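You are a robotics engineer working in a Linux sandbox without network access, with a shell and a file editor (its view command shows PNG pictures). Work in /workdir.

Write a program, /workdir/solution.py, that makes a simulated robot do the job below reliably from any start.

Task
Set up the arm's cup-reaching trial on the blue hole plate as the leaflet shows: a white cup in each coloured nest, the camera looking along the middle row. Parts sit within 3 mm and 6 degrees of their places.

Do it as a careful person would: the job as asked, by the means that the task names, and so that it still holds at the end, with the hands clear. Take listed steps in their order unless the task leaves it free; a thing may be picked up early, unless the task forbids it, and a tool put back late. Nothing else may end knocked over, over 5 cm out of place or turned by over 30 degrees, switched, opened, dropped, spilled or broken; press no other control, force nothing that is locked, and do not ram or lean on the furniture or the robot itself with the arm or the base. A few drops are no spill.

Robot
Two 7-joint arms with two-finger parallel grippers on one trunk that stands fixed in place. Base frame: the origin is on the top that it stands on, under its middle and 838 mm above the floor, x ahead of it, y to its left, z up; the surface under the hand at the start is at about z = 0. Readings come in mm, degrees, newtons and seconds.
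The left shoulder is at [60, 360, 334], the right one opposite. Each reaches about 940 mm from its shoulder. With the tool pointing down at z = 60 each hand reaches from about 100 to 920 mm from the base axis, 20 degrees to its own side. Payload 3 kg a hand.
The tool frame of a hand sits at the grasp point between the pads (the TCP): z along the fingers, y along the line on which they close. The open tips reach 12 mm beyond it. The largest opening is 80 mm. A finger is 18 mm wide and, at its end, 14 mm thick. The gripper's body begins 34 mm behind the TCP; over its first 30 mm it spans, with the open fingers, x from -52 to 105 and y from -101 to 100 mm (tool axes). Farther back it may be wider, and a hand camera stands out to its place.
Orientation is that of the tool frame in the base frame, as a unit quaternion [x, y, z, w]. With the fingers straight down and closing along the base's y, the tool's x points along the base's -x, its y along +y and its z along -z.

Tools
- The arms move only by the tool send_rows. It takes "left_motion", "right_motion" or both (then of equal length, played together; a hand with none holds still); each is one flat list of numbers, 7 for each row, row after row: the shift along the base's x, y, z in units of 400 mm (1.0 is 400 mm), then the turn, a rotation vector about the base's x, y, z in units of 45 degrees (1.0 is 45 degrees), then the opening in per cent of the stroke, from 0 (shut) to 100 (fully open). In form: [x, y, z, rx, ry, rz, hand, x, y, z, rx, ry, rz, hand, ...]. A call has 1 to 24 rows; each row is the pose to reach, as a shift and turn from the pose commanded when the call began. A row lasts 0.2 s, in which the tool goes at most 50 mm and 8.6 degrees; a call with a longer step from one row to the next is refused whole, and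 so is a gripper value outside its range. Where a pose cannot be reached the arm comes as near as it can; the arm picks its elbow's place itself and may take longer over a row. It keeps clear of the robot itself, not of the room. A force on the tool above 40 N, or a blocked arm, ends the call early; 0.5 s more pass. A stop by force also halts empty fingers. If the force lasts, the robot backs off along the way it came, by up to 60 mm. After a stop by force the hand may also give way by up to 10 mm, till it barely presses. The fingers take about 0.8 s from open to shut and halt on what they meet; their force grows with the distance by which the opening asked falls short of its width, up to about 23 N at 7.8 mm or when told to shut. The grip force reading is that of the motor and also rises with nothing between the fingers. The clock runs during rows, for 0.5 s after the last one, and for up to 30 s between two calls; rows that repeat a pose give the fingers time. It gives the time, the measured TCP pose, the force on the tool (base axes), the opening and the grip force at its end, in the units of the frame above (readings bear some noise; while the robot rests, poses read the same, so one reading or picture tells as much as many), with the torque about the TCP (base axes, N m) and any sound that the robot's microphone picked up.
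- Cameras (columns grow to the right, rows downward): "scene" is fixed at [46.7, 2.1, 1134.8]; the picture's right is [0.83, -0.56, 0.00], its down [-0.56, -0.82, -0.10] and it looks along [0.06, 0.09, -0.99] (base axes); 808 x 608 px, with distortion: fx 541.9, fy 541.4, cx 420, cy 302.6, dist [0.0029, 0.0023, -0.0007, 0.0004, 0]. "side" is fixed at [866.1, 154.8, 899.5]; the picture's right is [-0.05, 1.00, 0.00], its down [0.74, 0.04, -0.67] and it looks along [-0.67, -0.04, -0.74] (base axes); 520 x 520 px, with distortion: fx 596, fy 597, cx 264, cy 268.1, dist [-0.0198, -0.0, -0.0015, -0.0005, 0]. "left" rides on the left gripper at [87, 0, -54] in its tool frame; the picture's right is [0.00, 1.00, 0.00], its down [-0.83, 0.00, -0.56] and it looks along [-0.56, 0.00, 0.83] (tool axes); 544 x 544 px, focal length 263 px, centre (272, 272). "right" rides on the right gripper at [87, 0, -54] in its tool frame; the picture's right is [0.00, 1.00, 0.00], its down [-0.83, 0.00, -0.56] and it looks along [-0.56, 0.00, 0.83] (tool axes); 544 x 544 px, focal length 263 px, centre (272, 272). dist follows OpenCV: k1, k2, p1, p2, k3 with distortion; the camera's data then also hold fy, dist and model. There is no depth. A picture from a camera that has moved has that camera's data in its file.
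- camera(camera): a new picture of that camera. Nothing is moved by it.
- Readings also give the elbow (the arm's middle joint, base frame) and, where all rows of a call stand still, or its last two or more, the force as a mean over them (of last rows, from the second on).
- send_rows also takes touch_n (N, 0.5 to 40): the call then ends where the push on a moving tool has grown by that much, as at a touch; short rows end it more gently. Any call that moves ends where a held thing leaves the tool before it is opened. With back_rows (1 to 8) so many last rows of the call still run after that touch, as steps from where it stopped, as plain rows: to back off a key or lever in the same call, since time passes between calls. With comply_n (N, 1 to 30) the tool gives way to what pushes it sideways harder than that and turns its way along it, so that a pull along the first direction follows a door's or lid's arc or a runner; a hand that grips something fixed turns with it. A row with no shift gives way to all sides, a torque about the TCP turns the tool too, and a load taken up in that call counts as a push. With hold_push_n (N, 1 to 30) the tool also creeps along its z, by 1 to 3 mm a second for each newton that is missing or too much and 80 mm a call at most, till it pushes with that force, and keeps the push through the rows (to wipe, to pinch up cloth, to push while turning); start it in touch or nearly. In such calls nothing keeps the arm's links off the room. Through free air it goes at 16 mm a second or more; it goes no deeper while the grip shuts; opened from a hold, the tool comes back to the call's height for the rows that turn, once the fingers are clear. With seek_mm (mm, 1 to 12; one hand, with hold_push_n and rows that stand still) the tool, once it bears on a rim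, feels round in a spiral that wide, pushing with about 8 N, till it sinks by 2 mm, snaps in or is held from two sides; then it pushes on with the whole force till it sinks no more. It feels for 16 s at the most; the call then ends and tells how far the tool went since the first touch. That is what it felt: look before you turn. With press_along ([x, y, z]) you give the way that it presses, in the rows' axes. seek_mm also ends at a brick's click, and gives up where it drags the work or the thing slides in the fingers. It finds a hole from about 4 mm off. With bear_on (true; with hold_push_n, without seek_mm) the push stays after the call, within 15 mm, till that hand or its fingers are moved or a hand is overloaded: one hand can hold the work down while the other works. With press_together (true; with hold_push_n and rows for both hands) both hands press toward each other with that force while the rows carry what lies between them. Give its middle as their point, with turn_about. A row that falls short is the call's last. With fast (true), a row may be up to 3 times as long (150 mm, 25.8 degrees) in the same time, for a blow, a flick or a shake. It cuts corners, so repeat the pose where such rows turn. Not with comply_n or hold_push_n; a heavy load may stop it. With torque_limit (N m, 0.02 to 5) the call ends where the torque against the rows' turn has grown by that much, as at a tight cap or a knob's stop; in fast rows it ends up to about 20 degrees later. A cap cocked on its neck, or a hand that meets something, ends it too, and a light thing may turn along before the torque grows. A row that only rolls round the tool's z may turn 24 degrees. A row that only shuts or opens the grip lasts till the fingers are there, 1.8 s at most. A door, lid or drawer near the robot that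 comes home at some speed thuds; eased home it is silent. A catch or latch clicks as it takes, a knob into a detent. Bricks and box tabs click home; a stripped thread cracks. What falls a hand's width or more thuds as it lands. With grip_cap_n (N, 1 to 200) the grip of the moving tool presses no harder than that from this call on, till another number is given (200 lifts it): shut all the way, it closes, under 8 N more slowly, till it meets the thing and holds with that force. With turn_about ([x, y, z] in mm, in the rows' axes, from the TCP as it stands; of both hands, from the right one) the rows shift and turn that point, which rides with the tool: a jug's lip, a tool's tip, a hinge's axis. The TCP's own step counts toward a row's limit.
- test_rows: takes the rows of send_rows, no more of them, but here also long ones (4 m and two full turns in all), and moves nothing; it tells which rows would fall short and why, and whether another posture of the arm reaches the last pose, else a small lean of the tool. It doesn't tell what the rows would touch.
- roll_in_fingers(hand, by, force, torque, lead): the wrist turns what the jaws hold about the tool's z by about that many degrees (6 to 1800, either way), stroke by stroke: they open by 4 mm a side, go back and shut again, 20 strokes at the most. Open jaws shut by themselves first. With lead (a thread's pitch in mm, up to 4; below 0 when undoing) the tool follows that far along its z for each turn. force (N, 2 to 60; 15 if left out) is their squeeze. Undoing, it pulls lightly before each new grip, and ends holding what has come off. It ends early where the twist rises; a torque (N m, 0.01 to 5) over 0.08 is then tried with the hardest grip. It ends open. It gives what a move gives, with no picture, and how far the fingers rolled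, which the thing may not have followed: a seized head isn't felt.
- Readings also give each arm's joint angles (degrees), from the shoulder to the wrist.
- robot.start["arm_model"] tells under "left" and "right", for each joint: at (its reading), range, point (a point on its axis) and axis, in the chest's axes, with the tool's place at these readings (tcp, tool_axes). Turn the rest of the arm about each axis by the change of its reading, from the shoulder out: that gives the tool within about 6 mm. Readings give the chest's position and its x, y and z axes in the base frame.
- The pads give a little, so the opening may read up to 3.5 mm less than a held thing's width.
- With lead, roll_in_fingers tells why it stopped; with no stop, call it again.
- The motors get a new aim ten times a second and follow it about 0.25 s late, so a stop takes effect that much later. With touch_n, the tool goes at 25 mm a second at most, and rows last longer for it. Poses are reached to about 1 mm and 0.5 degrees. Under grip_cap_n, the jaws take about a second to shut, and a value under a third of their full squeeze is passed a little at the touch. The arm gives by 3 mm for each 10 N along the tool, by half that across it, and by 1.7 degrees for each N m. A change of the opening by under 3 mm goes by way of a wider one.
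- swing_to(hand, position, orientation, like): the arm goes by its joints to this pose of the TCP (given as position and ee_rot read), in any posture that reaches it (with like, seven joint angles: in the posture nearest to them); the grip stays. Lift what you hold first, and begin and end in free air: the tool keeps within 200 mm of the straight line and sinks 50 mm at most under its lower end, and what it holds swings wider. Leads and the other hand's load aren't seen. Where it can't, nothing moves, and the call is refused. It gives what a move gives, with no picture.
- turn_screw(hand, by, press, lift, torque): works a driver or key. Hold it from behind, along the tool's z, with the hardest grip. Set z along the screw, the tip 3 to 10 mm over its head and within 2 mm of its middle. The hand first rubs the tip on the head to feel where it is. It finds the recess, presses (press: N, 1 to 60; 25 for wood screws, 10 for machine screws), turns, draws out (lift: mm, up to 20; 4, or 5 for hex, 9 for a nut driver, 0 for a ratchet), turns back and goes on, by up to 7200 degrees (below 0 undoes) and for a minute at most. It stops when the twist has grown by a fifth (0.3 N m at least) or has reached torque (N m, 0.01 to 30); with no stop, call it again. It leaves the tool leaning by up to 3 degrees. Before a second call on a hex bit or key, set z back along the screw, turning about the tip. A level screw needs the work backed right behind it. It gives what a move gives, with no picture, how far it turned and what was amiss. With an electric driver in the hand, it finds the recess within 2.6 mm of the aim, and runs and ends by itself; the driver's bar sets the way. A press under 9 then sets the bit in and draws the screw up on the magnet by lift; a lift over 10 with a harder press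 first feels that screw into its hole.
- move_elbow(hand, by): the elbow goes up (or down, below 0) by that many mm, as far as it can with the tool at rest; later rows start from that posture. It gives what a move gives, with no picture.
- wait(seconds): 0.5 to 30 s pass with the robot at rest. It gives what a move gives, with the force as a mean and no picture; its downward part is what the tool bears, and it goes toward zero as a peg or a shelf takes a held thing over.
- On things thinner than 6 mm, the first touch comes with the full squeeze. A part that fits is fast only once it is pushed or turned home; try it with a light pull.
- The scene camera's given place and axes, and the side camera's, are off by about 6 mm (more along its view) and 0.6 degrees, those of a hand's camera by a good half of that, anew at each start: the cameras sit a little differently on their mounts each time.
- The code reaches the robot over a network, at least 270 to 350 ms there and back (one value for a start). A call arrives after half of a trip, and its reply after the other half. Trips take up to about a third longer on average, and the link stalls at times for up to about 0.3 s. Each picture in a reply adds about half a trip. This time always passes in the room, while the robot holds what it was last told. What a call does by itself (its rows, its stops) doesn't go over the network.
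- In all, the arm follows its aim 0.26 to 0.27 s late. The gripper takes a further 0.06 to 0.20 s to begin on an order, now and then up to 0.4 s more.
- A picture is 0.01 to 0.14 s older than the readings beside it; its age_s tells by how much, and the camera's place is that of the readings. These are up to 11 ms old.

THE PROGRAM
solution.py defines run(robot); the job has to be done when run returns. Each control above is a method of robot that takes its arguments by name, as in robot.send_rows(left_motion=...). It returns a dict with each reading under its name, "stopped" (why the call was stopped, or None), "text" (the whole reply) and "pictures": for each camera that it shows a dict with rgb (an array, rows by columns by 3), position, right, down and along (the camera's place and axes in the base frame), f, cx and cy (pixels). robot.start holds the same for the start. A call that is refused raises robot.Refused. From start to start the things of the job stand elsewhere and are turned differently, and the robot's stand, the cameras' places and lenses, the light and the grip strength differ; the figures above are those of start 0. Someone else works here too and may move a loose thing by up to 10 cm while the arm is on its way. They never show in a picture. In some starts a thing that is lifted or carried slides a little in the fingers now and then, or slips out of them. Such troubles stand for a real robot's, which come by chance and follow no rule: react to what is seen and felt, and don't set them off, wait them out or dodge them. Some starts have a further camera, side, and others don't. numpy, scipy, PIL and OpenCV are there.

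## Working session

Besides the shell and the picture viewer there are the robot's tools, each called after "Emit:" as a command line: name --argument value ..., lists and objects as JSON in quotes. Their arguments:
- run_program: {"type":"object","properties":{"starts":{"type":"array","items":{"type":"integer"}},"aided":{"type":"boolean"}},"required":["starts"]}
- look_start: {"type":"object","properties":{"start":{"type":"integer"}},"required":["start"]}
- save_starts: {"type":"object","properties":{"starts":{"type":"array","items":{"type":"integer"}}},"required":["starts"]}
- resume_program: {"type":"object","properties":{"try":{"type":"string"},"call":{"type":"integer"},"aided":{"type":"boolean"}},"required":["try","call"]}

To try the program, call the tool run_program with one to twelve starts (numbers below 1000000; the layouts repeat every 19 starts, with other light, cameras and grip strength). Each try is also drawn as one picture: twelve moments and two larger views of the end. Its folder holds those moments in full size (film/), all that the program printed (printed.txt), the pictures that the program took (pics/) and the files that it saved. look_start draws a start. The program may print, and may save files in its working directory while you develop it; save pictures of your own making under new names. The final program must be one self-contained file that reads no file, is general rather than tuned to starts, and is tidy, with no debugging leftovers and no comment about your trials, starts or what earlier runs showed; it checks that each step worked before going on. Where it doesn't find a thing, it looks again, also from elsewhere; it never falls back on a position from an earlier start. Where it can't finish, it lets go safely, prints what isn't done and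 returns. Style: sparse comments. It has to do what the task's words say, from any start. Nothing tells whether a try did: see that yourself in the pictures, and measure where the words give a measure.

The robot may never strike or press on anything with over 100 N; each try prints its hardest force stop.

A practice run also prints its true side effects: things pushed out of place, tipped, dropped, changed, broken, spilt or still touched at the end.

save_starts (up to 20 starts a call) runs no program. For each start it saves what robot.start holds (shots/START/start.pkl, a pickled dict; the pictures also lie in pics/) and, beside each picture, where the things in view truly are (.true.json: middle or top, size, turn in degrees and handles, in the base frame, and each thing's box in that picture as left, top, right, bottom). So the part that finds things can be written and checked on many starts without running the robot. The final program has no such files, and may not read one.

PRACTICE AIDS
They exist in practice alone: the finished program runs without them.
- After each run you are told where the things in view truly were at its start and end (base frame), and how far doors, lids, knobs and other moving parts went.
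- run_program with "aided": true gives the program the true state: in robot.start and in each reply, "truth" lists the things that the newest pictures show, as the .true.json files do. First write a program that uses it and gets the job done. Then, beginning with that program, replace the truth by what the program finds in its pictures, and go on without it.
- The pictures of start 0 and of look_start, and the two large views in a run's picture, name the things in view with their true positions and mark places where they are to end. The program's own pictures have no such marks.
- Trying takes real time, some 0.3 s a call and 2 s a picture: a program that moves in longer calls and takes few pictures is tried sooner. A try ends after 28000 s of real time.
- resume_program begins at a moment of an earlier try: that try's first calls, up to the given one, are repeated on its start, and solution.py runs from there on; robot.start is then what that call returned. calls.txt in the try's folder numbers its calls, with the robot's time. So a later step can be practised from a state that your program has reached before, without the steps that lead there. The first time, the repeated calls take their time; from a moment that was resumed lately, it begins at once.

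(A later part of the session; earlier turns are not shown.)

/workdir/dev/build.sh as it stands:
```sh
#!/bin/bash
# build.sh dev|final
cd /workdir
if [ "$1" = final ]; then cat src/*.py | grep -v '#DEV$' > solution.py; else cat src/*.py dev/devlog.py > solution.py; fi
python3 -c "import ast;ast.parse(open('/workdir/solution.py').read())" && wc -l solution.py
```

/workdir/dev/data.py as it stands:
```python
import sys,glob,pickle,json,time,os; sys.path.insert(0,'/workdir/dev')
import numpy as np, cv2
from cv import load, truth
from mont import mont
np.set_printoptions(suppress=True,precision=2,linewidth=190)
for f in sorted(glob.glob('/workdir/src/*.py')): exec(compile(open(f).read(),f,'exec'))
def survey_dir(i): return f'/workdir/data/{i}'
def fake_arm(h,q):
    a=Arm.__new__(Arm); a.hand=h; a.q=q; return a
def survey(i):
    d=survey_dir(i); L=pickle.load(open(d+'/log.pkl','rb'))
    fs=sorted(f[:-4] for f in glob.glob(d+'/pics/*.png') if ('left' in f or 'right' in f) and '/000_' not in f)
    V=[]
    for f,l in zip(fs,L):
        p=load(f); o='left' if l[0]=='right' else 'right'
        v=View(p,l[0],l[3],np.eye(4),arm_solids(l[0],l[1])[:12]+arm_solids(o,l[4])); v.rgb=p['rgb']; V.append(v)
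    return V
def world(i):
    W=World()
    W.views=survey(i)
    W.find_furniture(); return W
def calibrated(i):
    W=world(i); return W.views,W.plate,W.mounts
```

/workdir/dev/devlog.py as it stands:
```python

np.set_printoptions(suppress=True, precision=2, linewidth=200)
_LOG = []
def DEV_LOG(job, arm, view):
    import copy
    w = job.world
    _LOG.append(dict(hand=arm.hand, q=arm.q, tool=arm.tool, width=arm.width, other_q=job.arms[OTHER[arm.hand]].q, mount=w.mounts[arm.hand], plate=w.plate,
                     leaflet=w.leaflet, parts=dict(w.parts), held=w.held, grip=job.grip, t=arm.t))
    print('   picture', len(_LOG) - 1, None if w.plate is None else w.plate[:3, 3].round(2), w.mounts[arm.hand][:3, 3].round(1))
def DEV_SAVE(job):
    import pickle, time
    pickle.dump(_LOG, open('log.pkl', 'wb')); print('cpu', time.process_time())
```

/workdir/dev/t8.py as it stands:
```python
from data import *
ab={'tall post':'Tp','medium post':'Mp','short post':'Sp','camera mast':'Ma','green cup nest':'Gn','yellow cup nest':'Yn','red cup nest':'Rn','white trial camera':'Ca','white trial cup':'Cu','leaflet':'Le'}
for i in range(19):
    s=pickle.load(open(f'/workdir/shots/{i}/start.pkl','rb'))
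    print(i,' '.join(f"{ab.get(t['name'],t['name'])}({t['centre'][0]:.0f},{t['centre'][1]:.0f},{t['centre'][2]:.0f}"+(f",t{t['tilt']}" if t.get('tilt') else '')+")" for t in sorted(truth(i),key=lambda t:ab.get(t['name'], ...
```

```bash
cd /workdir; dev/build.sh dev; export OMP_NUM_THREADS=1 OPENBLAS_NUM_THREADS=1; python3 dev/t8.py 2>&1 | head -60
```

```text
1617 solution.py
0 Ca(337,221,39) Cu(138,195,25) Cu(452,385,25) Cu(437,149,25) Gn(100,11,15) Le(613,21,133) Ma(415,-165,69) Mp(176,-25,13,t90) Rn(298,400,15) Sp(416,66,22) Tp(21,-126,47) Yn(406,-42,14,t34) L [433. 355. 335.] R [644. -75. 272.] scene [  47.    2. 1135.]
1 Ca(172,169,39) Cu(280,196,25) Cu(392,320,25) Cu(478,322,25) Gn(105,-54,15) Le(600,-18,133) Ma(415,-215,69) Mp(262,-280,35) Rn(140,75,15) Sp(401,-158,22) Tp(507,-301,47) Yn(265,367,15) camera lead(802,521,19) cell camera head(877,431,123) cell camera lens(898,406,132) L [509. 438. 330.] R [484. -38. 262.] scene [ -76.   25. 1024.]
2 Ca(429,172,39) Cu(73,205,25) Cu(310,371,25) Cu(292,272,25) Gn(508,291,15) Le(609,-5,133) Ma(415,-215,69) Mp(192,-81,35) Rn(169,100,15) Sp(76,-132,22) Tp(123,-60,47) Yn(422,41,14,t34) camera lead(802,521,19) cell camera(876,452,87) cell camera head(877,431,123) cell camera lens(898,406,132) L [571. 393. 256.] R [664. -71. 302.] scene [-116.  161. 1046.]
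3 Ca(52,157,39) Cu(377,353,25) Cu(406,242,25) Cu(250,346,25) Gn(323,54,14,t34) Le(473,-102,133) Ma(315,-215,69) Mp(38,80,35) Rn(297,191,15) Sp(210,-310,22) Tp(85,-127,47) Yn(110,-52,14,t34) camera lead(702,521,19) cell camera(776,451,87) cell camera head(777,431,123) cell camera lens(798,406,132) L [524. 389. 271.] R [653. -36. 243.] scene [ -99.  -92. 1013.]
4 Ca(494,297,39) Cu(138,56,25) Cu(137,150,25) Cu(307,359,25) Gn(366,195,14,t34) Le(588,6,133) Ma(415,-215,69) Mp(426,-142,35) Rn(208,-42,14,t34) Sp(440,-54,22) Tp(170,-145,13,t90) Yn(442,91,15) camera lead(802,521,19) cell camera(876,452,87) cell camera head(877,431,123) cell camera lens(898,406,132) L [526. 320. 275.] R [537. -88. 314.] scene [  72. -178.  992.]
5 Ca(418,-113,39) Cu(260,323,25) Cu(518,320,25) Cu(436,196,25) Gn(139,-77,15) Le(594,-31,133) Ma(415,-215,69) Mp(182,16,35) Rn(330,171,14,t34) Sp(255,10,26) Tp(101,33,47) Yn(97,101,15) camera lead(802,521,19) cell camera(876,452,87) cell camera head(877,431,123) cell camera lens(898,406,132) L [553. 382. 256.] R [572. -97. 288.] scene [ -35. -176. 1020.]
6 Ca(412,235,43) Cu(98,185,25) Cu(340,335,25) Cu(429,324,25) Gn(317,189,15) Le(624,1,133) Ma(415,-215,69) Mp(23,-127,35) Rn(124,-17,15) Sp(119,-136,22) Tp(99,67,47) Yn(424,10,15) camera lead(802,521,19) cell camera head(877,431,123) cell camera lens(898,405,132) L [502. 447. 313.] R [522.  18. 275.] scene [  59.  158. 1097.]
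7 Ca(445,-47,24,t78) Cu(105,208,25) Cu(491,318,25) Cu(407,355,25) Gn(197,-43,14,t34) Le(577,13,133) Ma(415,-215,69) Mp(91,-48,35) Rn(323,309,15) Sp(332,-314,22) Tp(433,-135,47) Yn(162,48,15) cell camera head(877,431,123) cell camera lens(898,406,132) L [543. 215. 316.] R [ 577. -249.  264.] scene [ -82.  -82. 1033.]
8 Ca(453,84,21,t93) Cu(476,279,25) Cu(430,189,25) Cu(412,364,25) Gn(210,-90,14,t34) Le(618,-68,133) Ma(415,-215,69) Mp(162,18,35) Rn(347,198,14,t34) Sp(347,-251,22) Tp(177,78,47) Yn(512,369,15) camera lead(802,521,19) cell camera(876,451,87) cell camera head(877,431,123) cell camera lens(898,405,132) L [525. 421. 324.] R [676. -41. 306.] scene [-95.   2. 887.]
9 Ca(386,186,29,t59) Cu(169,149,25) Cu(269,347,25) Cu(480,305,25) Gn(53,149,15) Le(620,-47,133) Ma(415,-215,69) Mp(433,-9,35) Rn(431,81,15) Sp(183,63,22) Tp(319,-174,47) Yn(307,199,14,t34) L [455. 379. 345.] R [636. -80. 255.] scene [ 111. -135.  998.]
10 Ca(517,367,39) Cu(250,320,25) Cu(402,330,25) Cu(374,187,25) Gn(141,-110,15) Le(616,-64,133) Ma(415,-215,69) Mp(235,-289,35) Rn(264,168,14,t34) Sp(180,-39,13,t90) Tp(447,-63,13,t90) Yn(126,72,15) tester lid clamp(121,632,-21) L [376. 432. 275.] R [580.  38. 306.] scene [  61.  117. 1015.]
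11 Ca(179,128,21,t93) Cu(243,306,25) Cu(348,285,25) Cu(475,331,25) Gn(108,79,15) Le(605,-8,133) Ma(415,-215,69) Mp(277,-285,35) Rn(427,127,15) Sp(448,-105,22) Tp(176,-72,47) Yn(339,177,14,t34) L [458. 466. 323.] R [556. -63. 304.] scene [ -34. -141. 1019.]
12 Ca(277,314,39) Cu(383,347,25) Cu(152,78,25) Cu(504,272,25) Gn(266,167,14,t34) Le(597,-30,133) Ma(415,-215,69) Mp(70,48,35) Rn(199,-17,15) Sp(223,-250,22) Tp(439,-123,47) Yn(95,196,15) camera lead(802,521,19) cell camera(876,452,87) cell camera head(877,431,123) cell camera lens(898,406,132) L [498. 451. 290.] R [522. -84. 247.] scene [  12.  178. 1056.]
13 Ca(421,139,39) Cu(229,347,25) Cu(110,229,25) Cu(470,329,25) Gn(155,-124,15) Le(585,-42,133) Ma(415,-215,69) Mp(445,75,35) Rn(311,199,14,t34) Sp(164,-265,22) Tp(177,-19,13,t90) Yn(161,52,15) L [438. 419. 325.] R [618. -59. 317.] scene [  19.  118. 1089.]
14 Ca(263,168,39) Cu(418,356,25) Cu(332,388,25) Cu(48,205,25) Gn(132,-131,15) Le(579,10,133) Ma(415,-215,69) Mp(187,-33,35) Rn(425,-62,15) Sp(441,61,22) Tp(449,-327,47) Yn(263,305,15) cell camera head(877,431,123) L [483. 414. 327.] R [485. -20. 253.] scene [-104.  -88. 1118.]
15 Ca(171,78,24,t93) Cu(254,321,25) Cu(425,72,25) Cu(103,95,25) Gn(254,189,15) Le(606,-25,133) Ma(415,-215,69) Mp(75,-41,35) Rn(160,-21,15) Sp(236,-269,22) Tp(448,-106,47) Yn(419,279,14,t34) camera lead(802,521,19) cell camera(876,451,87) cell camera head(877,431,123) cell camera lens(898,405,132) L [520. 432. 292.] R [ 615. -187.  336.] scene [ -45.  152. 1065.]
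16 Ca(233,311,23,t93) Cu(104,83,25) Cu(84,209,25) Cu(382,334,25) Gn(500,304,15) Le(621,-49,133) Ma(415,-215,69) Mp(448,-277,35) Rn(175,-117,15) Sp(263,-139,22) Tp(450,-66,13,t90) Yn(409,174,14,t34) camera lead(802,521,19) cell camera(876,451,87) cell camera head(877,431,123) cell camera lens(898,405,132) L [527. 419. 329.] R [558. -47. 294.] scene [  11.   61. 1108.]
17 Ca(418,159,24,t93) Cu(272,317,25) Cu(117,43,25) Cu(503,313,25) Gn(418,35,14,t34) Le(618,-44,133) Ma(415,-215,69) Mp(443,-155,35) Rn(413,312,15) Sp(116,-60,22) Tp(356,-159,47) Yn(387,399,15) L [440. 471. 341.] R [572. -17. 268.] scene [ -88.  108. 1014.]
18 Ca(299,360,39) Cu(127,202,25) Cu(177,421,25) Cu(463,445,25) Gn(429,197,15) Le(616,-18,133) Ma(415,-165,69) Mp(100,16,35) Rn(412,96,14,t34) Sp(165,-211,22) Tp(414,-114,47) Yn(207,185,14,t34) camera lead(802,571,19) cell camera head(877,481,123) L [491. 470. 326.] R [484. -27. 246.] scene [ -99.  111. 1040.]
```

Emit:
run_program --starts '[1,2]' --aided true

```text
start 1: the program ran to its end; ended at 762 s after 306 calls; force stops 0; side effects: none; picture: runs/013_start1/film.png
truly, at the start (base frame, mm): short post middle [401.0, -158.0, 22.0], turned 83.0 degrees; red cup nest middle [140.0, 75.0, 15.0], turned -58.0 degrees; white trial cup middle [280.0, 196.0, 25.0], turned -151.0 degrees; medium post middle [262.0, -280.0, 35.0], turned 173.0 degrees; yellow cup nest middle [265.0, 367.0, 15.0], turned -54.0 degrees; white trial cup middle [392.0, 320.0, 25.0], turned -119.0 degrees; tall post middle [507.0, -301.0, 47.0], turned 118.0 degrees; green cup nest middle [105.0, -54.0, 15.0], turned -116.0 degrees; white trial cup middle [478.0, 322.0, 25.0], turned 95.0 degrees; camera mast middle [415.0, -215.0, 69.0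], turned -90.0 degrees; white trial camera middle [172.0, 169.0, 39.0], turned -168.0 degrees; leaflet middle [600.0, -18.0, 133.0], turned -85.0 degrees; cell camera head middle [877.0, 431.0, 123.0], turned to 0.0 degrees (shut -90.0, open 90.0); camera lead middle [802.0, 521.0, 19.0]; cell camera lens middle [898.0, 406.0, 132.0], turned to -0.1 degrees (shut -15.0, open 60.0)
truly, at the end (base frame, mm): short post middle [255.0, -45.0, 26.0], turned 114.0 degrees; red cup nest middle [255.0, -45.0, 49.0], turned -58.0 degrees; white trial cup middle [280.0, 196.0, 25.0], turned -151.0 degrees; medium post middle [365.0, 10.0, 39.0], turned 157.0 degrees; yellow cup nest middle [364.0, 10.0, 74.0], turned -9.0 degrees; white trial cup middle [392.0, 320.0, 25.0], turned -119.0 degrees; tall post middle [365.0, -100.0, 51.0], turned -152.0 degrees; green cup nest middle [99.0, -106.0, 15.0], turned 103.0 degrees; white trial cup middle [478.0, 322.0, 25.0], turned 95.0 degrees; camera mast middle [310.0, 120.0, 69.0], turned -90.0 degrees; white trial camera middle [172.0, 169.0, 39.0], turned -168.0 degrees
truly, parts that move: cell camera head turns from -90 (shut) to 90 (open) degrees: 0 at the start, 0 to 0 on the way, 0 at the end; cell camera lens turns from -15 (shut) to 60 (open) degrees: -0.1 at the start, -0.1 to -0.1 on the way, -0.1 at the end; tester lid clamp turns from 0 (shut) to 90 (open) degrees: 90 at the start, 90 to 90 on the way, 90 at the end; tester lid turns from 0 (shut) to 100 (open) degrees: -0 at the start, -0 to -0 on the way, -0 at the end; sprung pin bed slides from 0 (shut) to 1 (open) mm: -0 at the start, -0 to -0 on the way, -0 at the end
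[0.7, 0.6, 0.0] 
   picture 87 [309.68  10.34   1.04] [-1.5  1.   1.2]
again camera 0.56 [ 0.1 -0.2 -1. ] [-0.  0. -0.]
again cup 3 0.52 [-0.  -0.3 -1. ] [ 0.  0. -0.]
again cup 2 0.61 [-0.2 -0.  -1. ] [ 0. -0. -0.]
again cup 1 0.62 [-0.1  0.  -1. ] [-0. -0. -0.]
again red nest 0.68 [-0.5  0.7 -0. ] [ 0.  0. -0.]
again yellow nest 0.69 [-0.   0.5  0. ] [0. 0. 0.]
again mast 0.61 [0.1 0.3 0.3] [-0. -0. -0.]
again tall post 0.59 [-0.   0.4 -1. ] [-0.  0.  0.]
  703s left call [] at [363.7  30.6 251.6] off [ 0.1 -0.2 -0.4] 0.3 w 79.7 F [-0.2, 0.0, -0.6] 
   picture 88 [309.67  10.33   0.96] [-1.5  0.9  1.2]
  707s left call [] at [457.  281.6 252. ] off [-0.4  0.8  0. ] 0.1 w 79.7 F [-0.1, 0.0, 0.3] 
   picture 89 [309.67  10.33   0.96] [-1.5  0.9  1.2]
  711s left call [] at [364.1 452.2 251.8] off [-0.2 -0.1 -0.2] 0.4 w 79.7 F [0.0, -0.6, 0.4] 
   picture 90 [309.67  10.33   0.96] [-1.5  0.9  1.2]
  714s left call [] at [292.1 220.4 252. ] off [-0.  -0.1  0. ] 0.3 w 79.7 F [-0.2, -0.6, -0.4] 
   picture 91 [309.67  10.33   0.94] [-1.5  0.9  1.3]
  719s left call [] at [304.6 147.2 251.9] off [-0.2  0.5 -0.1] 0.2 w 79.7 F [0.4, 0.6, -0.8] 
   picture 92 [309.67  10.31   0.95] [-1.5  0.9  1.3]
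  723s left call [] at [394.3 495.4 552.3] off [ 0.1  0.4 -0.3] 0.1 w 79.7 F [0.8, 1.0, 0.1] 
  726s right call [] at [386.8 -85.2 252. ] off [-0.1 -0.   0. ] 0.2 w 79.7 F [0.6, 1.0, 0.1] 
   picture 93 [309.66  10.32   0.95] [-1.6 -1.5 -3.9]
  730s right call [] at [ 386.1 -270.9  251.8] off [ 0.  -0.5 -0.2] 0.5 w 79.7 F [0.1, -0.1, 0.3] 
   picture 94 [309.66  10.32   0.95] [-1.6 -1.5 -3.9]
  733s right call [] at [ 285.7 -156.7  252.5] off [-0.1  0.1  0.5] 0.3 w 79.7 F [-0.4, 0.0, 1.0] 
   picture 95 [309.66  10.32   0.95] [-1.5 -1.5 -3.9]
  736s right call [] at [214.9  45.9 251.7] off [-0.3  0.  -0.3] 0.3 w 79.7 F [-0.1, 1.0, -0.9] 
   picture 96 [309.67  10.33   0.95] [-1.6 -1.5 -3.9]
again camera 0.59 [ 0.1 -0.2 -0.9] [-0.  0. -0.]
again cup 3 0.52 [ 0.  -0.1 -0.9] [-0. -0. -0.]
again cup 2 0.6 [-0.3 -0.  -0.9] [-0.  0. -0.]
again cup 1 0.6 [-0.2  0.1 -0.9] [ 0. -0. -0.]
again red nest 0.69 [-0.4  0.7  0.1] [-0. -0. -0.]
again yellow nest 0.7 [-0.   0.4  0.1] [-0.  0.  0.]
again mast 0.6 [0.1 0.3 0.3] [-0.  0.  0.]
again tall post 0.56 [ 0.1  0.4 -1. ] [-0.  0. -0.]
Giving up: I cannot find green nest.
Not done: green nest, camera, cup, cup, cup
  762s right call [] at [ 393.9 -495.   552.6] off [-0.3  0.  -0. ] 0.1 w 79.7 F [-0.2, -0.7, -0.8] 
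cpu 255.457805416

start 2: the program ran to its end; ended at 500 s after 227 calls; force stops 0; side effects: none; picture: runs/013_start2/film.png
truly, at the start (base frame, mm): short post middle [76.0, -132.0, 22.0], turned 164.0 degrees; red cup nest middle [169.0, 100.0, 15.0], turned -14.0 degrees; white trial cup middle [73.0, 205.0, 25.0], turned 48.0 degrees; medium post middle [192.0, -81.0, 35.0], turned -43.0 degrees; yellow cup nest middle [422.0, 41.0, 14.0], turned -150.0 degrees; white trial cup middle [310.0, 371.0, 25.0], turned 6.0 degrees; tall post middle [123.0, -60.0, 47.0], turned -69.0 degrees; green cup nest middle [508.0, 291.0, 15.0], turned 119.0 degrees; white trial cup middle [292.0, 272.0, 25.0], turned 157.0 degrees; camera mast middle [415.0, -215.0, 69.0], turned -90.0 degrees; white trial camera middle [429.0, 172.0, 39.0], turned -70.0 degrees; leaflet middle [609.0, -5.0, 133.0], turned -82.0 degrees; cell camera head middle [877.0, 431.0, 123.0], turned to 0.0 degrees (shut -90.0, open 90.0); cell camera lens middle [898.0, 406.0, 132.0], turned to -0.1 degrees (shut -15.0, open 60.0); camera lead middle [802.0, 521.0, 19.0]; cell camera middle [876.0, 452.0, 87.0], turned -90.0 degrees
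truly, at the end (base frame, mm): short post middle [255.0, -45.0, 26.0], turned 165.0 degrees; red cup nest middle [255.0, -45.0, 49.0], turned -74.0 degrees; white trial cup middle [254.0, -45.0, 79.0], turned 123.0 degrees; medium post middle [365.0, 10.0, 39.0], turned 2.0 degrees; yellow cup nest middle [365.0, 10.0, 74.0], turned -87.0 degrees; white trial cup middle [365.0, -101.0, 129.0], turned -113.0 degrees; tall post middle [365.0, -100.0, 51.0], turned -10.0 degrees; green cup nest middle [365.0, -100.0, 99.0], turned 14.0 degrees; white trial cup middle [365.0, 9.0, 104.0], turned -23.0 degrees; camera mast middle [310.0, 120.0, 69.0], turned -75.0 degrees; white trial camera middle [310.0, 117.0, 158.0], turned 1.0 degrees
truly, parts that move: cell camera head turns from -90 (shut) to 90 (open) degrees: 0 at the start, 0 to 0 on the way, 0 at the end; cell camera lens turns from -15 (shut) to 60 (open) degrees: -0.1 at the start, -0.1 to -0.1 on the way, -0.1 at the end; tester lid clamp turns from 0 (shut) to 90 (open) degrees: 90 at the start, 90 to 90 on the way, 90 at the end; tester lid turns from 0 (shut) to 100 (open) degrees: -0 at the start, -0 to -0 on the way, -0 at the end; sprung pin bed slides from 0 (shut) to 1 (open) mm: -0 at the start, -0 to -0 on the way, -0 at the end
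all ['touch_n'] at [ 365.1 -100.4  153.5] off [-0.3  0.2  0.3] 0.2 w 50.4 F [0.1, 0.5, -0.4] 
  452s right call ['hold_push_n', 'press_along'] at [ 365.1 -100.5  141.3] off [ -0.3   0.1 -11.9] 0.2 w 50.4 F [-0.9, -0.5, -0.3] 
   lowered [0.5 0.4 1. ]
  454s right call ['grip_cap_n'] at [ 365.1 -100.5  141.3] off [0. 0. 0.] 0.0 w 65.8 F [-0.2, -0.3, 0.9] 
  455s right call [] at [ 365.1 -100.9  211.4] off [-0.4 -1.   0.1] 0.1 w 65.8 F [0.6, -0.9, -0.3] 
   picture 42 [309.92  10.31   0.09] [-1.7 -1.6  2.1]
   track cup 3 0.55 [-0.7 -0.4  0. ] 
   track cup 1 0.52 [0.2 0.2 0. ] 
   track cup 2 0.56 [-0.9 -0.4  0. ] <--
  458s right call [] at [ 365.1 -100.8  211.7] off [-0.4 -0.9  0.4] 0.1 w 79.6 F [0.2, 0.5, 0.1] 
  461s right call [] at [ 355.1 -134.7  301.9] off [ 0.1  0.3 -0.1] 0.3 w 79.6 F [-0.1, -0.7, 1.1] 
   picture 43 [309.93  10.31   0.1 ] [-1.6 -1.6  2.1]
  464s right call [] at [ 369.9 -269.6  302.2] off [-0.1  0.4  0.2] 0.2 w 79.6 F [0.3, 0.8, 0.1] 
   picture 44 [309.93  10.31   0.1 ] [-1.6 -1.6  2.1]
  468s right call [] at [ 264.5 -135.1  302.1] off [-0.5 -0.1  0.1] 0.3 w 79.6 F [0.8, 0.1, 0.2] 
   picture 45 [309.93  10.31   0.1 ] [-1.6 -1.6  2.1]
  472s right call [] at [220.4  45.5 301.6] off [ 0.4  0.5 -0.4] 0.3 w 79.6 F [0.7, -0.3, -0.3] 
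   picture 46 [309.93  10.32   0.1 ] [-1.6 -1.6  2.1]
  476s right call [] at [ 394.  -495.5  552.6] off [-0.2 -0.5 -0. ] 0.2 w 79.6 F [-0.7, -0.3, 0.5] 
  480s left call [] at [355.   90.3 301.9] off [ 0.   0.3 -0.1] 0.3 w 40.3 F [-0.5, 0.0, 0.8] 
   picture 47 [309.91  10.3    0.07] [ 0.3 -0.5 -3.7]
  482s left call [] at [399.7 270.4 301.7] off [-0.3  0.4 -0.3] 0.2 w 40.3 F [0.1, 0.3, -0.3] 
   picture 48 [309.91  10.3    0.07] [ 0.3 -0.5 -3.7]
  485s left call [] at [354.7 439.9 301.9] off [-0.3 -0.1 -0.1] 0.3 w 40.3 F [0.8, -0.3, -0.1] 
   picture 49 [309.91  10.3    0.07] [ 0.3 -0.5 -3.7]
  488s left call [] at [265.  270.  301.9] off [ 0.  -0.  -0.1] 0.4 w 40.3 F [0.1, 1.1, -0.4] 
   picture 50 [309.91  10.3    0.07] [ 0.3 -0.5 -3.7]
  492s left call [] at [260.2 149.7 301.4] off [ 0.2 -0.3 -0.6] 0.1 w 40.3 F [-0.6, -1.0, 0.6] 
   picture 51 [309.91  10.3    0.08] [ 0.3 -0.5 -3.7]
again camera 0.57 [-0.1  0.4  0.3] [-0.  0.  0.]
again cup 3 0.62 [0.5 0.4 0.3] [ 0. -0. -0.]
again cup 2 0.66 [-0.1  0.5  0. ] [ 0. -0. -0.]
again cup 1 0.64 [-0.2  0.1 -0. ] [0. 0. 0.]
The trial is set up.
  500s left call [] at [393.9 495.4 552.1] off [-0.3  0.4 -0.5] 0.1 w 40.3 F [0.7, 0.6, -0.1] 
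cpu 118.684338063
```

View /workdir/runs/013_start1/film.png

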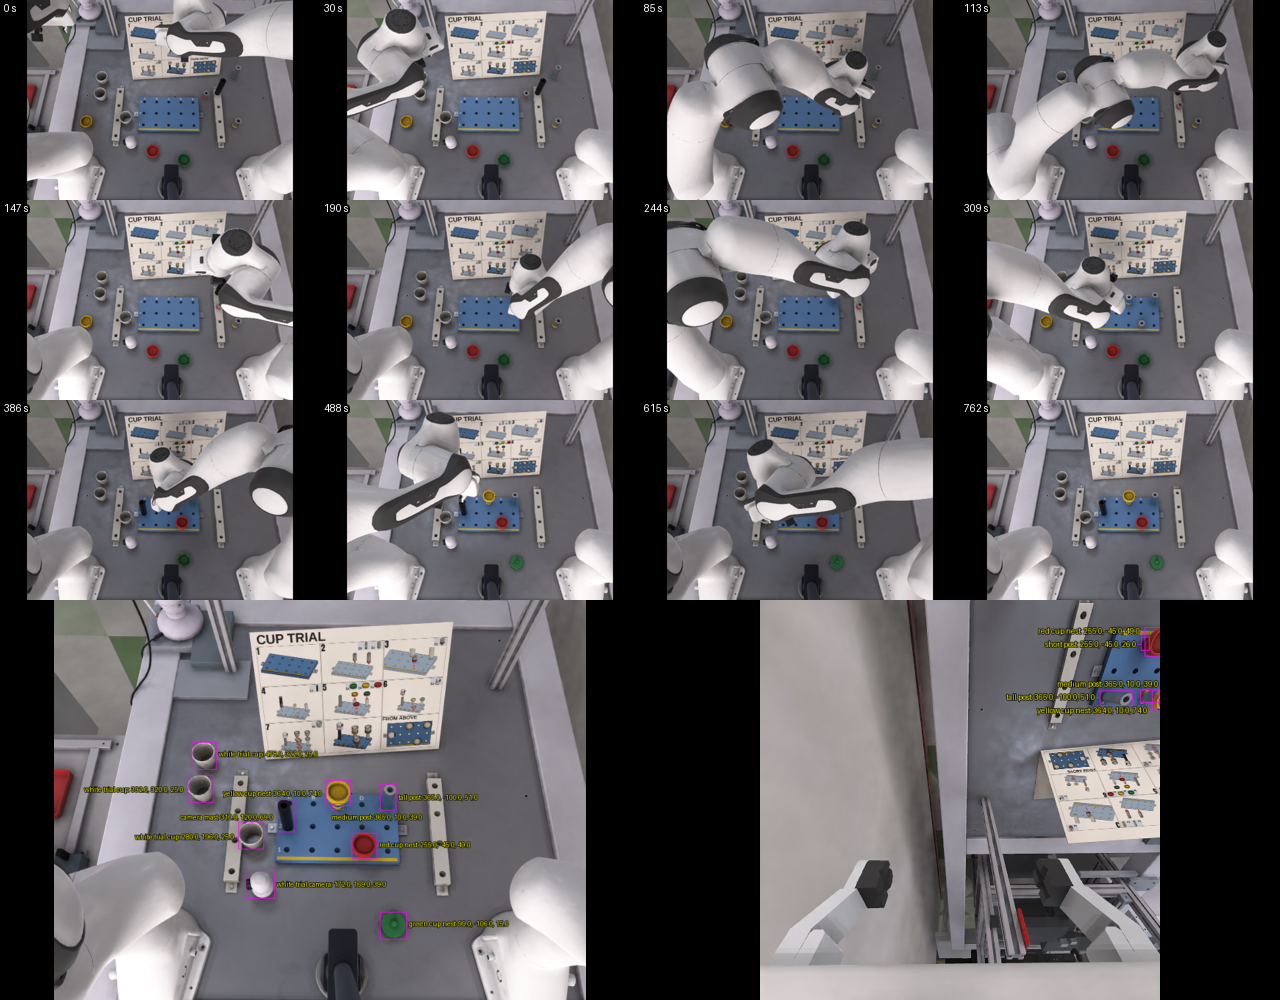

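```bash
cd /workdir; ls runs/013_start1 | head; grep -n "MOVE\|^the \|^not \|^no \|in hand\|lowered\|<--\|found\|Giving" runs/013_start1/printed.txt | cut -c1-170; echo; grep -n "MOVE\|^the \|^not \|^no \|in hand\|lowered\|<--\|found\|Giving\|lens" runs/013_start2/printed.txt | cut -c1-170
```

```text
calls.txt
film
film.png
log.pkl
pics
printed.txt
solution.py
23:found tall post 0.65 [ 506.9 -299.6   47. ] 0.0
24:found medium post 0.43 [ 261.8 -279.4   34.5] 0.0
25:found short post 0.5 [ 401.  -157.7   22. ] 0.0
26:found mast 0.73 [ 415.2 -214.    68.5] 0.0
27:found green nest 0.66 [105.6 -53.6  14.5] 0.0
28:found yellow nest 0.67 [264.  367.   14.5] 0.0
29:found red nest 0.71 [139.8  74.8  14.5] 0.0
30:found cup 1 0.61 [390.6 320.1  25. ] 0.0
31:found cup 2 0.62 [476.1 322.4  25. ] 0.0
32:found cup 3 0.53 [278.8 196.   25. ] 0.0
33:found camera 0.55 [172.1 166.   38.5] 0.0
34:MOVE short post left 1.6 to [ 205. -215.    4.] 120 hold [ 0.  0. 34.] 10.0 open 40
38:   track short post 0.55 [-0.7 -1.2  0. ] <--
48:   in hand 0.48 [-2.   0.   1.2] [ 0.  -0.1 -0. ]
53:   lowered [ 0.4 -0.4 -1. ]
58:   track short post 0.5 [-1.6 -1.1  0. ] <--
59:MOVE tall post left 1.2 to [365. -99.   4.] 24 hold [ 0.  0. 74.] 10.0 open 40
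64:   track tall post 0.54 [-0.7 -1.8  0. ] <--
70:the tall post did not come up
103:found tall post 0.63 [ 508.2 -299.5   47. ] 0.0
104:MOVE tall post right 1.1 to [365. -99.   4.] 24 hold [ 0.  0. 74.] 0.0 open 40
108:   track tall post 0.57 [ 0.2 -1.   0. ] <--
114:   in hand 0.45 [-1.1  0.   3.1] [ 0.   3.3 -0. ]
118:   lowered [-0.1  0.9 -2. ]
123:   track tall post 0.63 [-0.   0.5  0. ] <--
124:MOVE medium post left 1.7 to [365.  11.   4.] 24 hold [ 0.  0. 45.] 0.0 open 40
127:the left arm refused a move: it found no way there; nothing moved
128:MOVE medium post left 1.0 to [365.  11.   4.] 24 hold [ 0.  0. 45.] 0.0 open 40
129:the left arm refused a move: it found no way there; nothing moved
130:MOVE medium post left 0.9 to [365.  11.   4.] 24 hold [ 0.  0. 45.] 0.0 open 40
131:the left arm refused a move: it found no way there; nothing moved
132:MOVE medium post left 1.4 to [365.  11.   4.] 24 hold [ 0.  0. 45.] 0.0 open 40
133:the left arm refused a move: it found no way there; nothing moved
134:MOVE medium post left 1.5 to [365.  11.   4.] 24 hold [ 0.  0. 45.] 0.0 open 40
135:the left arm refused a move: it found no way there; nothing moved
136:MOVE medium post left 2.4 to [365.  11.   4.] 24 hold [ 0.  0. 45.] 20.0 open 40
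137:the left arm refused a move: it found no way there; nothing moved
138:MOVE medium post left 2.6 to [365.  11.   4.] 24 hold [ 0.  0. 45.] 10.0 open 40
142:   track medium post 0.53 [-0.7 -0.5  0. ] <--
150:   in hand 0.58 [-0.  -0.  -0.3] [0.  1.4 0. ]
153:   lowered [ 0.  -0.7  0.2]
160:   track medium post 0.6 [-1.  -0.5  0. ] <--
161:MOVE short post left 1.7 to [255. -45.   5.] 24 hold [ 0.  0. 40.] 10.0 open 40
167:   track short post 0.48 [-0.2  1.2  0. ] <--
174:   in hand 0.55 [ 0.4  0.  -0.4] [-0.  -0.9  0. ]
178:   lowered [-0.3 -0.6 -0.8]
183:   track short post 0.44 [ 0.2 -0.8  0. ] <--
184:MOVE mast left 1.3 to [309. 120.   5.] 24 hold [  0.   0. 109.] 0.0 open 40
188:   track mast 0.77 [-1.  -0.2  0. ] <--
196:   in hand 0.53 [ 0.  0. -1.] [-0.   0.2  0. ]
199:   lowered [ 0.2  0.  -0.3]
210:   track mast 0.55 [ 0.3 -0.2  0. ] <--
211:MOVE red nest right 2.5 to [255. -45.  35.] 24 hold [ 0.  0. 22.] 10.0 open 66
217:   track red nest 0.62 [0.  1.2 0. ] <--
224:   in hand 0.56 [-0.5  0.   0. ] [ 0.   0.5 -0. ]
229:   lowered [ 0.2  0.6 -1.1]
235:   track red nest 0.6 [-0.2 -0.1  0. ] <--
236:MOVE yellow nest right 3.0 to [365.  10.  60.] 24 hold [ 0.  0. 22.] 10.0 open 66
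241:   track yellow nest 0.62 [1.4 1.  0. ] <--
248:   in hand 0.59 [-0.7 -0.  -0.5] [0.  0.9 0. ]
251:   lowered [ 0.5  0.4 -0.4]
257:   track yellow nest 0.61 [-0.3  0.1  0. ] <--
258:MOVE green nest right 3.0 to [ 365. -100.   85.] 24 hold [ 2.  0. 21.] 30.0 open 66
262:   track green nest 0.59 [0.4 0.4 0. ] <--
267:the right arm was stopped on its way
298:found green nest 0.38 [  99.3 -106.1    3.2] 0.0
299:MOVE green nest left 4.8 to [ 365. -100.   85.] 24 hold [-3.  0. 31.] 30.0 open 66
303:   track green nest 0.26 [-2.7 -0.1  0. ] <--
304:not where expected: green nest
334:found green nest 0.34 [  98.9 -106.2    2.2] 0.0
335:MOVE green nest right 5.4 to [ 365. -100.   85.] 24 hold [-4. -2. 30.] 40.0 open 66
339:   track green nest 0.29 [4.4 0.2 0. ] <--
340:not where expected: green nest
452:Giving up: I cannot find green nest.

25:found tall post 0.43 [123.6 -59.8  47. ] 0.0
26:found medium post 0.36 [192.3 -81.5  34.5] 0.0
27:found short post 0.49 [  76.4 -132.2   22. ] 0.0
28:found mast 0.74 [ 415.3 -214.3   68.5] 0.0
29:found green nest 0.69 [507.8 290.8  14.5] 0.0
30:found yellow nest 0.64 [420.6  41.4  14.3] 37.0
31:found red nest 0.73 [169.   99.6  14.5] 0.0
32:found cup 1 0.57 [290.9 272.6  25. ] 0.0
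33:found cup 2 0.53 [308.9 370.8  25. ] 0.0
34:found cup 3 0.49 [ 72.1 205.   25. ] 0.0
35:found camera 0.53 [431.6 173.1  38.5] 0.0
36:MOVE tall post left 1.0 to [ 365. -100.    4.] 24 hold [ 0.  0. 74.] 0.0 open 40
40:   track tall post 0.5 [-0.3  0.   0. ] <--
49:   in hand 0.53 [-0.7  0.   0.8] [-0.  -0.1  0. ]
52:   lowered [ 0.5 -0.3 -0.5]
58:   track tall post 0.61 [-0.2 -0.7  0. ] <--
59:MOVE medium post left 0.4 to [365.  10.   4.] 24 hold [ 0.  0. 45.] 0.0 open 40
63:   track medium post 0.57 [-0.   0.1  0. ] <--
71:   in hand 0.5 [-0.7  0.  -0.4] [ 0.   0.9 -0. ]
76:   lowered [0.9 0.6 0.6]
82:   track medium post 0.57 [0.1 0.1 0. ] <--
83:MOVE short post left 1.2 to [255. -45.   4.] 24 hold [ 0.  0. 34.] 0.0 open 40
84:the left arm refused a move: it found no way there; nothing moved
86:MOVE short post left 1.7 to [255. -45.   4.] 24 hold [ 0.  0. 34.] 0.0 open 40
87:the left arm refused a move: it found no way there; nothing moved
89:MOVE short post left 2.1 to [255. -45.   4.] 24 hold [ 0.  0. 34.] 0.0 open 40
90:the left arm refused a move: it found no way there; nothing moved
91:MOVE short post left 2.6 to [255. -45.   4.] 24 hold [ 0.  0. 34.] 10.0 open 40
95:   track short post 0.51 [-0.3  0.   0. ] <--
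101:   in hand 0.54 [-1.6 -0.   1.6] [-0.  -0.1  0. ]
107:   lowered [1.3 0.7 0.9]
113:   track short post 0.57 [-0.1 -0.   0. ] <--
114:MOVE mast left 1.3 to [310. 120.   4.] 24 hold [  0.   0. 109.] 0.0 open 40
118:   track mast 0.72 [ 0.2 -0.2  0. ] <--
129:   in hand 0.45 [-1.  -0.   2.2] [-0.   1.4 -0. ]
133:   lowered [ 1.   0.5 -1.7]
142:   track mast 0.43 [0.7 0.3 0. ] <--
143:MOVE red nest right 2.3 to [255. -45.  34.] 24 hold [ 0.  0. 22.] 0.0 open 66
150:   track red nest 0.59 [0.1 0.4 0. ] <--
157:   in hand 0.6 [-0.5 -0.   1.5] [-0.   0.8 -0. ]
161:   lowered [-0.2  0.8 -1.2]
167:   track red nest 0.59 [0.4 0.1 0. ] <--
168:MOVE yellow nest right 2.1 to [365.  10.  59.] 24 hold [ 0.  0. 25.] 10.0 open 66
172:   track yellow nest 0.59 [ 0.6 -0.7  0. ] <--
179:   in hand 0.59 [-2.2  0.  -0.4] [-0.  -2.3  0. ]
183:   lowered [ 0.7  0.6 -0. ]
189:   track yellow nest 0.64 [ 0.4 -0.1  0. ] <--
190:MOVE green nest right 2.2 to [ 365. -100.   84.] 24 hold [ 0.  0. 22.] 10.0 open 66
195:   track green nest 0.55 [0.6 0.3 0. ] <--
204:   in hand 0.56 [-0.8 -0.   0.3] [-0.   0.5  0. ]
210:   lowered [ 1.   0.2 -0.5]
215:   track green nest 0.55 [ 0.2 -0.4  0. ] <--
216:MOVE camera right 1.4 to [310. 120. 119.] 1 hold [ 0.  0. 56.] 0.0 open 54.4
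220:   track camera 0.4 [-0.4 -0.3  0. ] <--
221:   lens 0.31163925571924767 -70.74415738120597
227:   in hand 0.33 [-1.8  0.  -1.5] [ 0.  -3.2  0. ]
230:   lowered [0.4 1.5 1.5]
235:   track camera 0.4 [0.1 0.3 0. ] <--
236:   lens 0.24056587006189456 0.842337600002168
239:   lens check [0.   0.   1.81]
240:MOVE cup 3 right 2.4 to [255. -45.  54.] 24 hold [ 0.  0. 37.] 20.0 open 66
245:   track cup 3 0.4 [0.4 1.  0. ] <--
252:   in hand 0.46 [ 1.4 -0.  -1.1] [0.  1.6 0. ]
256:   lowered [-0.5  0.3  2.6]
260:   track cup 3 0.52 [-0.7  1.   0. ] <--
261:MOVE cup 1 right 1.4 to [365.  10.  79.] 24 hold [ 0.  0. 37.] 0.0 open 66
266:   track cup 1 0.54 [ 0.4 -0.   0. ] <--
274:   in hand 0.35 [-1.5  0.   0.3] [-0.  -0.9  0. ]
277:   lowered [0.1 0.1 0.3]
281:   track cup 1 0.53 [-0.9 -1.   0. ] <--
282:MOVE cup 2 right 1.7 to [ 365. -100.  104.] 24 hold [ 0.  0. 37.] 0.0 open 66
287:   track cup 2 0.5 [0.3 0.7 0. ] <--
295:   in hand 0.42 [-1.3 -0.  -0.5] [ 0.  -0.5 -0. ]
299:   lowered [0.5 0.4 1. ]
305:   track cup 2 0.56 [-0.9 -0.4  0. ] <--
```

```bash
cd /workdir; sed -n '34,72p;124,142p;258,304p' runs/013_start1/printed.txt | cut -c1-190; grep -n "refus\|no way" runs/013_start1/calls.txt | cut -c1-330 | head
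```

```text
MOVE short post left 1.6 to [ 205. -215.    4.] 120 hold [ 0.  0. 34.] 10.0 open 40
  72s left call [] at [ 390.6 -151.8  103.7] off [ 0.2 -0.1  0.3] 0.3 w 80.1 F [0.1, -1.0, -0.6] 
  74s left call [] at [ 390.7 -151.6  103.7] off [0.3 0.1 0.3] 0.2 w 40.2 F [-0.5, -0.1, 0.3] 
   picture 9 [309.67  10.46   0.  ] [-1.4  0.1  2.7]
   track short post 0.55 [-0.7 -1.2  0. ] <--
  78s left call ['touch_n'] at [ 398.5 -158.    35.5] off [-1.7  0.9  1. ] 0.3 w 40.2 F [-1.0, 0.2, 0.1] 
  79s left call ['touch_n'] at [ 401.5 -159.9   34.4] off [-0.5 -0.1  0.9] 0.2 w 40.2 F [-0.2, -0.3, 0.1] 
  80s left call ['touch_n'] at [ 399.8 -157.7   34.3] off [-0.9  1.1  0.7] 0.2 w 40.2 F [-0.3, 0.0, -0.5] 
  81s left call ['touch_n'] at [ 400.2 -159.8   34.6] off [-1.   0.2  0.8] 0.2 w 40.2 F [-0.6, 0.6, 0.1] 
  82s left call ['grip_cap_n'] at [ 400.2 -159.6   34.5] off [-1.   0.4  0.7] 0.2 w 25.4 F [-0.1, -0.2, 0.1] 
  84s left call [] at [ 399.8 -159.    94.8] off [-0.4 -0.1  0.3] 0.2 w 25.3 F [-0.4, -0.6, -0.8] 
  86s left call [] at [ 374.7 -186.9  120.1] off [ 0.4  0.3 -0.2] 0.3 w 25.3 F [0.5, -0.3, -1.0] 
  88s left call [] at [ 345.8 -214.3   98. ] off [ 0.4  0.2 -0.5] 0.2 w 25.3 F [0.8, 0.1, -1.2] 
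   picture 10 [309.67  10.46   0.  ] [-1.4  0.1  2.7]
   in hand 0.48 [-2.   0.   1.2] [ 0.  -0.1 -0. ]
  91s left call ['touch_n'] at [ 343.2 -215.2   57.8] off [-0.  -0.7  0.5] 0.2 w 25.3 F [-0.3, 0.3, -0.9] 
  92s left call ['touch_n'] at [ 344.2 -213.7   57.6] off [0.9 0.  0.7] 0.2 w 25.3 F [-0.4, -0.5, 0.0] 
  93s left call ['touch_n'] at [ 343.  -214.9   57.1] off [ 0.7 -0.4  0.5] 0.2 w 25.3 F [0.2, -0.7, -0.8] 
  96s left call ['hold_push_n', 'press_along'] at [ 343.6 -214.9   38.3] off [  1.3  -0.4 -18.3] 0.3 w 25.3 F [1.6, 3.7, 8.9] 
   lowered [ 0.4 -0.4 -1. ]
  97s left call ['grip_cap_n'] at [ 343.6 -214.9   38.2] off [ 0.   0.  -0.1] 0.2 w 40.5 F [0.1, -0.2, 0.6] 
  99s left call [] at [ 330.9 -214.9  103.2] off [-0.6 -0.  -3.9] 0.4 w 40.5 F [-0.2, -0.1, 0.5] 
   picture 11 [309.67  10.46   0.  ] [-1.4  0.1  2.7]
   track medium post 0.49 [ 0.  -1.3  0. ] 
   track short post 0.5 [-1.6 -1.1  0. ] <--
MOVE tall post left 1.2 to [365. -99.   4.] 24 hold [ 0.  0. 74.] 10.0 open 40
  105s left call [] at [ 413.3 -271.6  226.6] off [-0.2 -0.1 -0.1] 0.4 w 40.5 F [-0.8, -0.2, -0.5] 
  107s left call [] at [ 495.  -296.   143.2] off [-0.2  0.4  0.3] 0.1 w 40.5 F [0.1, -0.5, -0.3] 
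  108s left call [] at [ 495.1 -296.8  143. ] off [-0.1 -0.4  0.1] 0.2 w 40.5 F [0.9, 0.4, 0.6] 
   picture 12 [309.67  10.46   0.  ] [-1.4  0.1  2.7]
   track tall post 0.54 [-0.7 -1.8  0. ] <--
  112s left call ['touch_n'] at [ 508.1 -299.7   75. ] off [1.8 1.7 1. ] 0.2 w 40.5 F [0.3, 0.2, -0.1] 
  114s left call ['touch_n'] at [ 505.4 -302.3   72.9] off [ 0.9  0.7 -0.1] 0.1 w 40.5 F [0.7, 0.3, -0.4] 
  115s left call ['touch_n'] at [ 506.4 -300.7   74.2] off [1.1 1.4 0.1] 0.2 w 40.5 F [-0.4, -0.4, -0.2] 
  116s left call ['grip_cap_n'] at [ 506.3 -300.9   74.4] off [1.  1.2 0.3] 0.2 w 25.5 F [0.6, -0.3, -0.3] 
  119s left call [] at [ 506.5 -300.4  133.5] off [ 0.2  1.  -0.5] 0.2 w 0.0 F [0.1, -0.1, 0.6] stopped in row 6 (left hand): the held thing left the tool; 
the tall post did not come up
  120s left call ['grip_cap_n'] at [ 506.5 -300.4  133.4] off [ 0.   0.  -0.1] 0.0 w 39.9 F [-0.3, -1.0, -0.4] 
  122s left call [] at [ 506.2 -301.5  209.2] off [-0.3 -1.1  0.8] 0.1 w 39.9 F [-0.1, 0.3, -0.6] 
MOVE medium post left 1.7 to [365.  11.   4.] 24 hold [ 0.  0. 45.] 0.0 open 40
  201s right call [] at [ 393.9 -495.2  552.4] off [-0.3 -0.2 -0.2] 0.5 w 40.5 F [0.2, 0.6, 1.0] 
  205s left call [] at [575.8 120.9 383.9] off [-0.6  1.2 -0.3] 0.2 w 79.9 F [0.0, 0.1, 1.3] 
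the left arm refused a move: it found no way there; nothing moved
MOVE medium post left 1.0 to [365.  11.   4.] 24 hold [ 0.  0. 45.] 0.0 open 40
the left arm refused a move: it found no way there; nothing moved
MOVE medium post left 0.9 to [365.  11.   4.] 24 hold [ 0.  0. 45.] 0.0 open 40
the left arm refused a move: it found no way there; nothing moved
MOVE medium post left 1.4 to [365.  11.   4.] 24 hold [ 0.  0. 45.] 0.0 open 40
the left arm refused a move: it found no way there; nothing moved
MOVE medium post left 1.5 to [365.  11.   4.] 24 hold [ 0.  0. 45.] 0.0 open 40
the left arm refused a move: it found no way there; nothing moved
MOVE medium post left 2.4 to [365.  11.   4.] 24 hold [ 0.  0. 45.] 20.0 open 40
the left arm refused a move: it found no way there; nothing moved
MOVE medium post left 2.6 to [365.  11.   4.] 24 hold [ 0.  0. 45.] 10.0 open 40
  231s left call [] at [ 269.9 -270.1  113.7] off [-0.5  0.7 -0.1] 0.1 w 79.9 F [-0.4, -0.2, 0.5] 
  232s left call [] at [ 270.1 -270.6  113.9] off [-0.3  0.2  0.1] 0.2 w 40.0 F [-0.1, 0.0, 0.3] 
   picture 25 [309.71  10.56   0.36] [-1.2  0.1  2.6]
   track medium post 0.53 [-0.7 -0.5  0. ] <--
MOVE green nest right 3.0 to [ 365. -100.   85.] 24 hold [ 2.  0. 21.] 30.0 open 66
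  395s right call [] at [141.9 -53.6  81.8] off [-0.7 -0.  -0.3] 0.3 w 65.5 F [-0.3, -0.9, -0.5] 
  396s right call [] at [143.1 -53.7  82.1] off [ 0.5 -0.1  0. ] 0.0 w 65.5 F [0.4, 0.4, 0.8] 
   picture 40 [309.63  10.38   1.09] [-1.4 -1.4 -4.2]
   track green nest 0.59 [0.4 0.4 0. ] <--
  401s right call ['touch_n'] at [108.1 -53.3  22.4] off [ 0.1 -0.1  0.9] 0.0 w 65.5 F [0.6, 0.3, 0.1] 
  403s right call ['grip_cap_n'] at [108.3 -53.4  22.4] off [ 0.3 -0.2  0.9] 0.1 w 51.3 F [-0.5, -0.4, 0.3] 
  405s right call [] at [107.6 -53.5  81.9] off [-0.4 -0.3  0.4] 0.0 w 51.6 F [0.4, -0.7, 0.1] 
  406s right call [] at [107.7 -53.5  81.8] off [-258.2   44.1  -85.7] 60.1 w 0.1 F [-0.1, -0.9, 0.8] stopped (right hand): the held thing left the tool; the comm
the right arm was stopped on its way
  408s right call ['grip_cap_n'] at [107.7 -53.5  81.8] off [0. 0. 0.] 0.0 w 65.6 F [0.8, 0.4, 0.2] 
  410s right call [] at [106.9 -53.1 202.5] off [-0.8  0.4  0.7] 0.2 w 65.6 F [-0.3, 0.1, 0.0] 
  411s right call [] at [107.1 -53.  202.4] off [-0.6  0.5  0.6] 0.1 w 79.7 F [0.2, 0.6, -0.7] 
  416s right call [] at [ 355.1 -135.2  302.1] off [ 0.1 -0.2  0.1] 0.3 w 79.7 F [0.2, -0.5, -0.6] 
   picture 41 [309.64  10.39   1.14] [-1.5 -1.4 -4.2]
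  420s right call [] at [ 369.9 -270.2  301.6] off [-0.1 -0.2 -0.4] 0.3 w 79.7 F [-0.2, 0.1, 0.0] 
   picture 42 [309.63  10.39   1.15] [-1.5 -1.4 -4.2]
  423s right call [] at [ 264.8 -134.6  302.4] off [-0.2  0.4  0.4] 0.1 w 79.7 F [0.0, 0.6, -0.4] 
   picture 43 [309.64  10.39   1.13] [-1.5 -1.4 -4.2]
  427s right call [] at [219.7  44.5 302.1] off [-0.3 -0.5  0.1] 0.1 w 79.7 F [-0.1, 0.2, -0.6] 
   picture 44 [309.66  10.41   1.16] [-1.5 -1.3 -4.2]
  431s right call [] at [ 393.6 -495.1  553.1] off [-0.6 -0.1  0.5] 0.3 w 79.7 F [-0.3, -0.8, -0.4] 
  435s left call [] at [354.8  90.1 302.1] off [-0.2  0.1  0.1] 0.4 w 39.9 F [1.0, 0.0, 0.3] 
   picture 45 [309.65  10.4    1.11] [-1.5  1.1  1.1]
  438s left call [] at [400.3 268.6 302.2] off [ 0.3 -1.4  0.2] 0.3 w 39.9 F [-0.1, -0.2, 0.4] 
   picture 46 [309.65  10.4    1.1 ] [-1.5  1.1  1.1]
  441s left call [] at [355.  439.6 301.3] off [-0.  -0.4 -0.7] 0.2 w 39.9 F [-0.3, 0.5, -0.6] 
   picture 47 [309.65  10.4    1.1 ] [-1.5  1.1  1.1]
  445s left call [] at [265.3 270.1 301.8] off [ 0.3  0.1 -0.2] 0.2 w 39.9 F [-0.3, -1.3, -0.6] 
   picture 48 [309.65  10.4    1.09] [-1.5  1.1  1.1]
  449s left call [] at [259.8 150.4 302. ] off [-0.2  0.4 -0. ] 0.3 w 39.9 F [0.4, 0.7, 0.0] 
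   picture 49 [309.64  10.38   1.08] [-1.5  1.1  1.1]
again camera 0.53 [ 0.1 -0.1 -1.1] [ 0.  0. -1.]
again cup 3 0.54 [ 0.2 -0.1 -1.1] [-0. -0. -0.]
again cup 2 0.61 [-0.2 -0.  -1.1] [-0.  0.  0.]
again cup 1 0.6 [-0.2 -0.1 -1.1] [-0.  0. -0.]
again red nest 0.7 [-0.5  0.5 -0.1] [ 0.  0. -0.]
again yellow nest 0.68 [ 0.1  0.1 -0. ] [-0.  0.  0.]
again mast 0.57 [0.3 0.1 0.2] [-0. -0.  0.]
again tall post 0.5 [ 0.2  0.4 -1.1] [-0.  0. -0.]
found green nest 0.38 [  99.3 -106.1    3.2] 0.0
MOVE green nest left 4.8 to [ 365. -100.   85.] 24 hold [-3.  0. 31.] 30.0 open 66
  463s left call [] at [ 127.4 -131.8   80.3] off [-0.2  0.4 -0.1] 0.2 w 39.9 F [0.4, 0.8, 0.9] 
  464s left call [] at [ 127.6 -131.7   80.4] off [0.  0.5 0. ] 0.2 w 66.1 F [-0.1, -0.3, 0.4] 
   picture 50 [309.64  10.38   1.08] [-1.5  1.1  1.1]
   track green nest 0.26 [-2.7 -0.1  0. ] <--
not where expected: green nest
```

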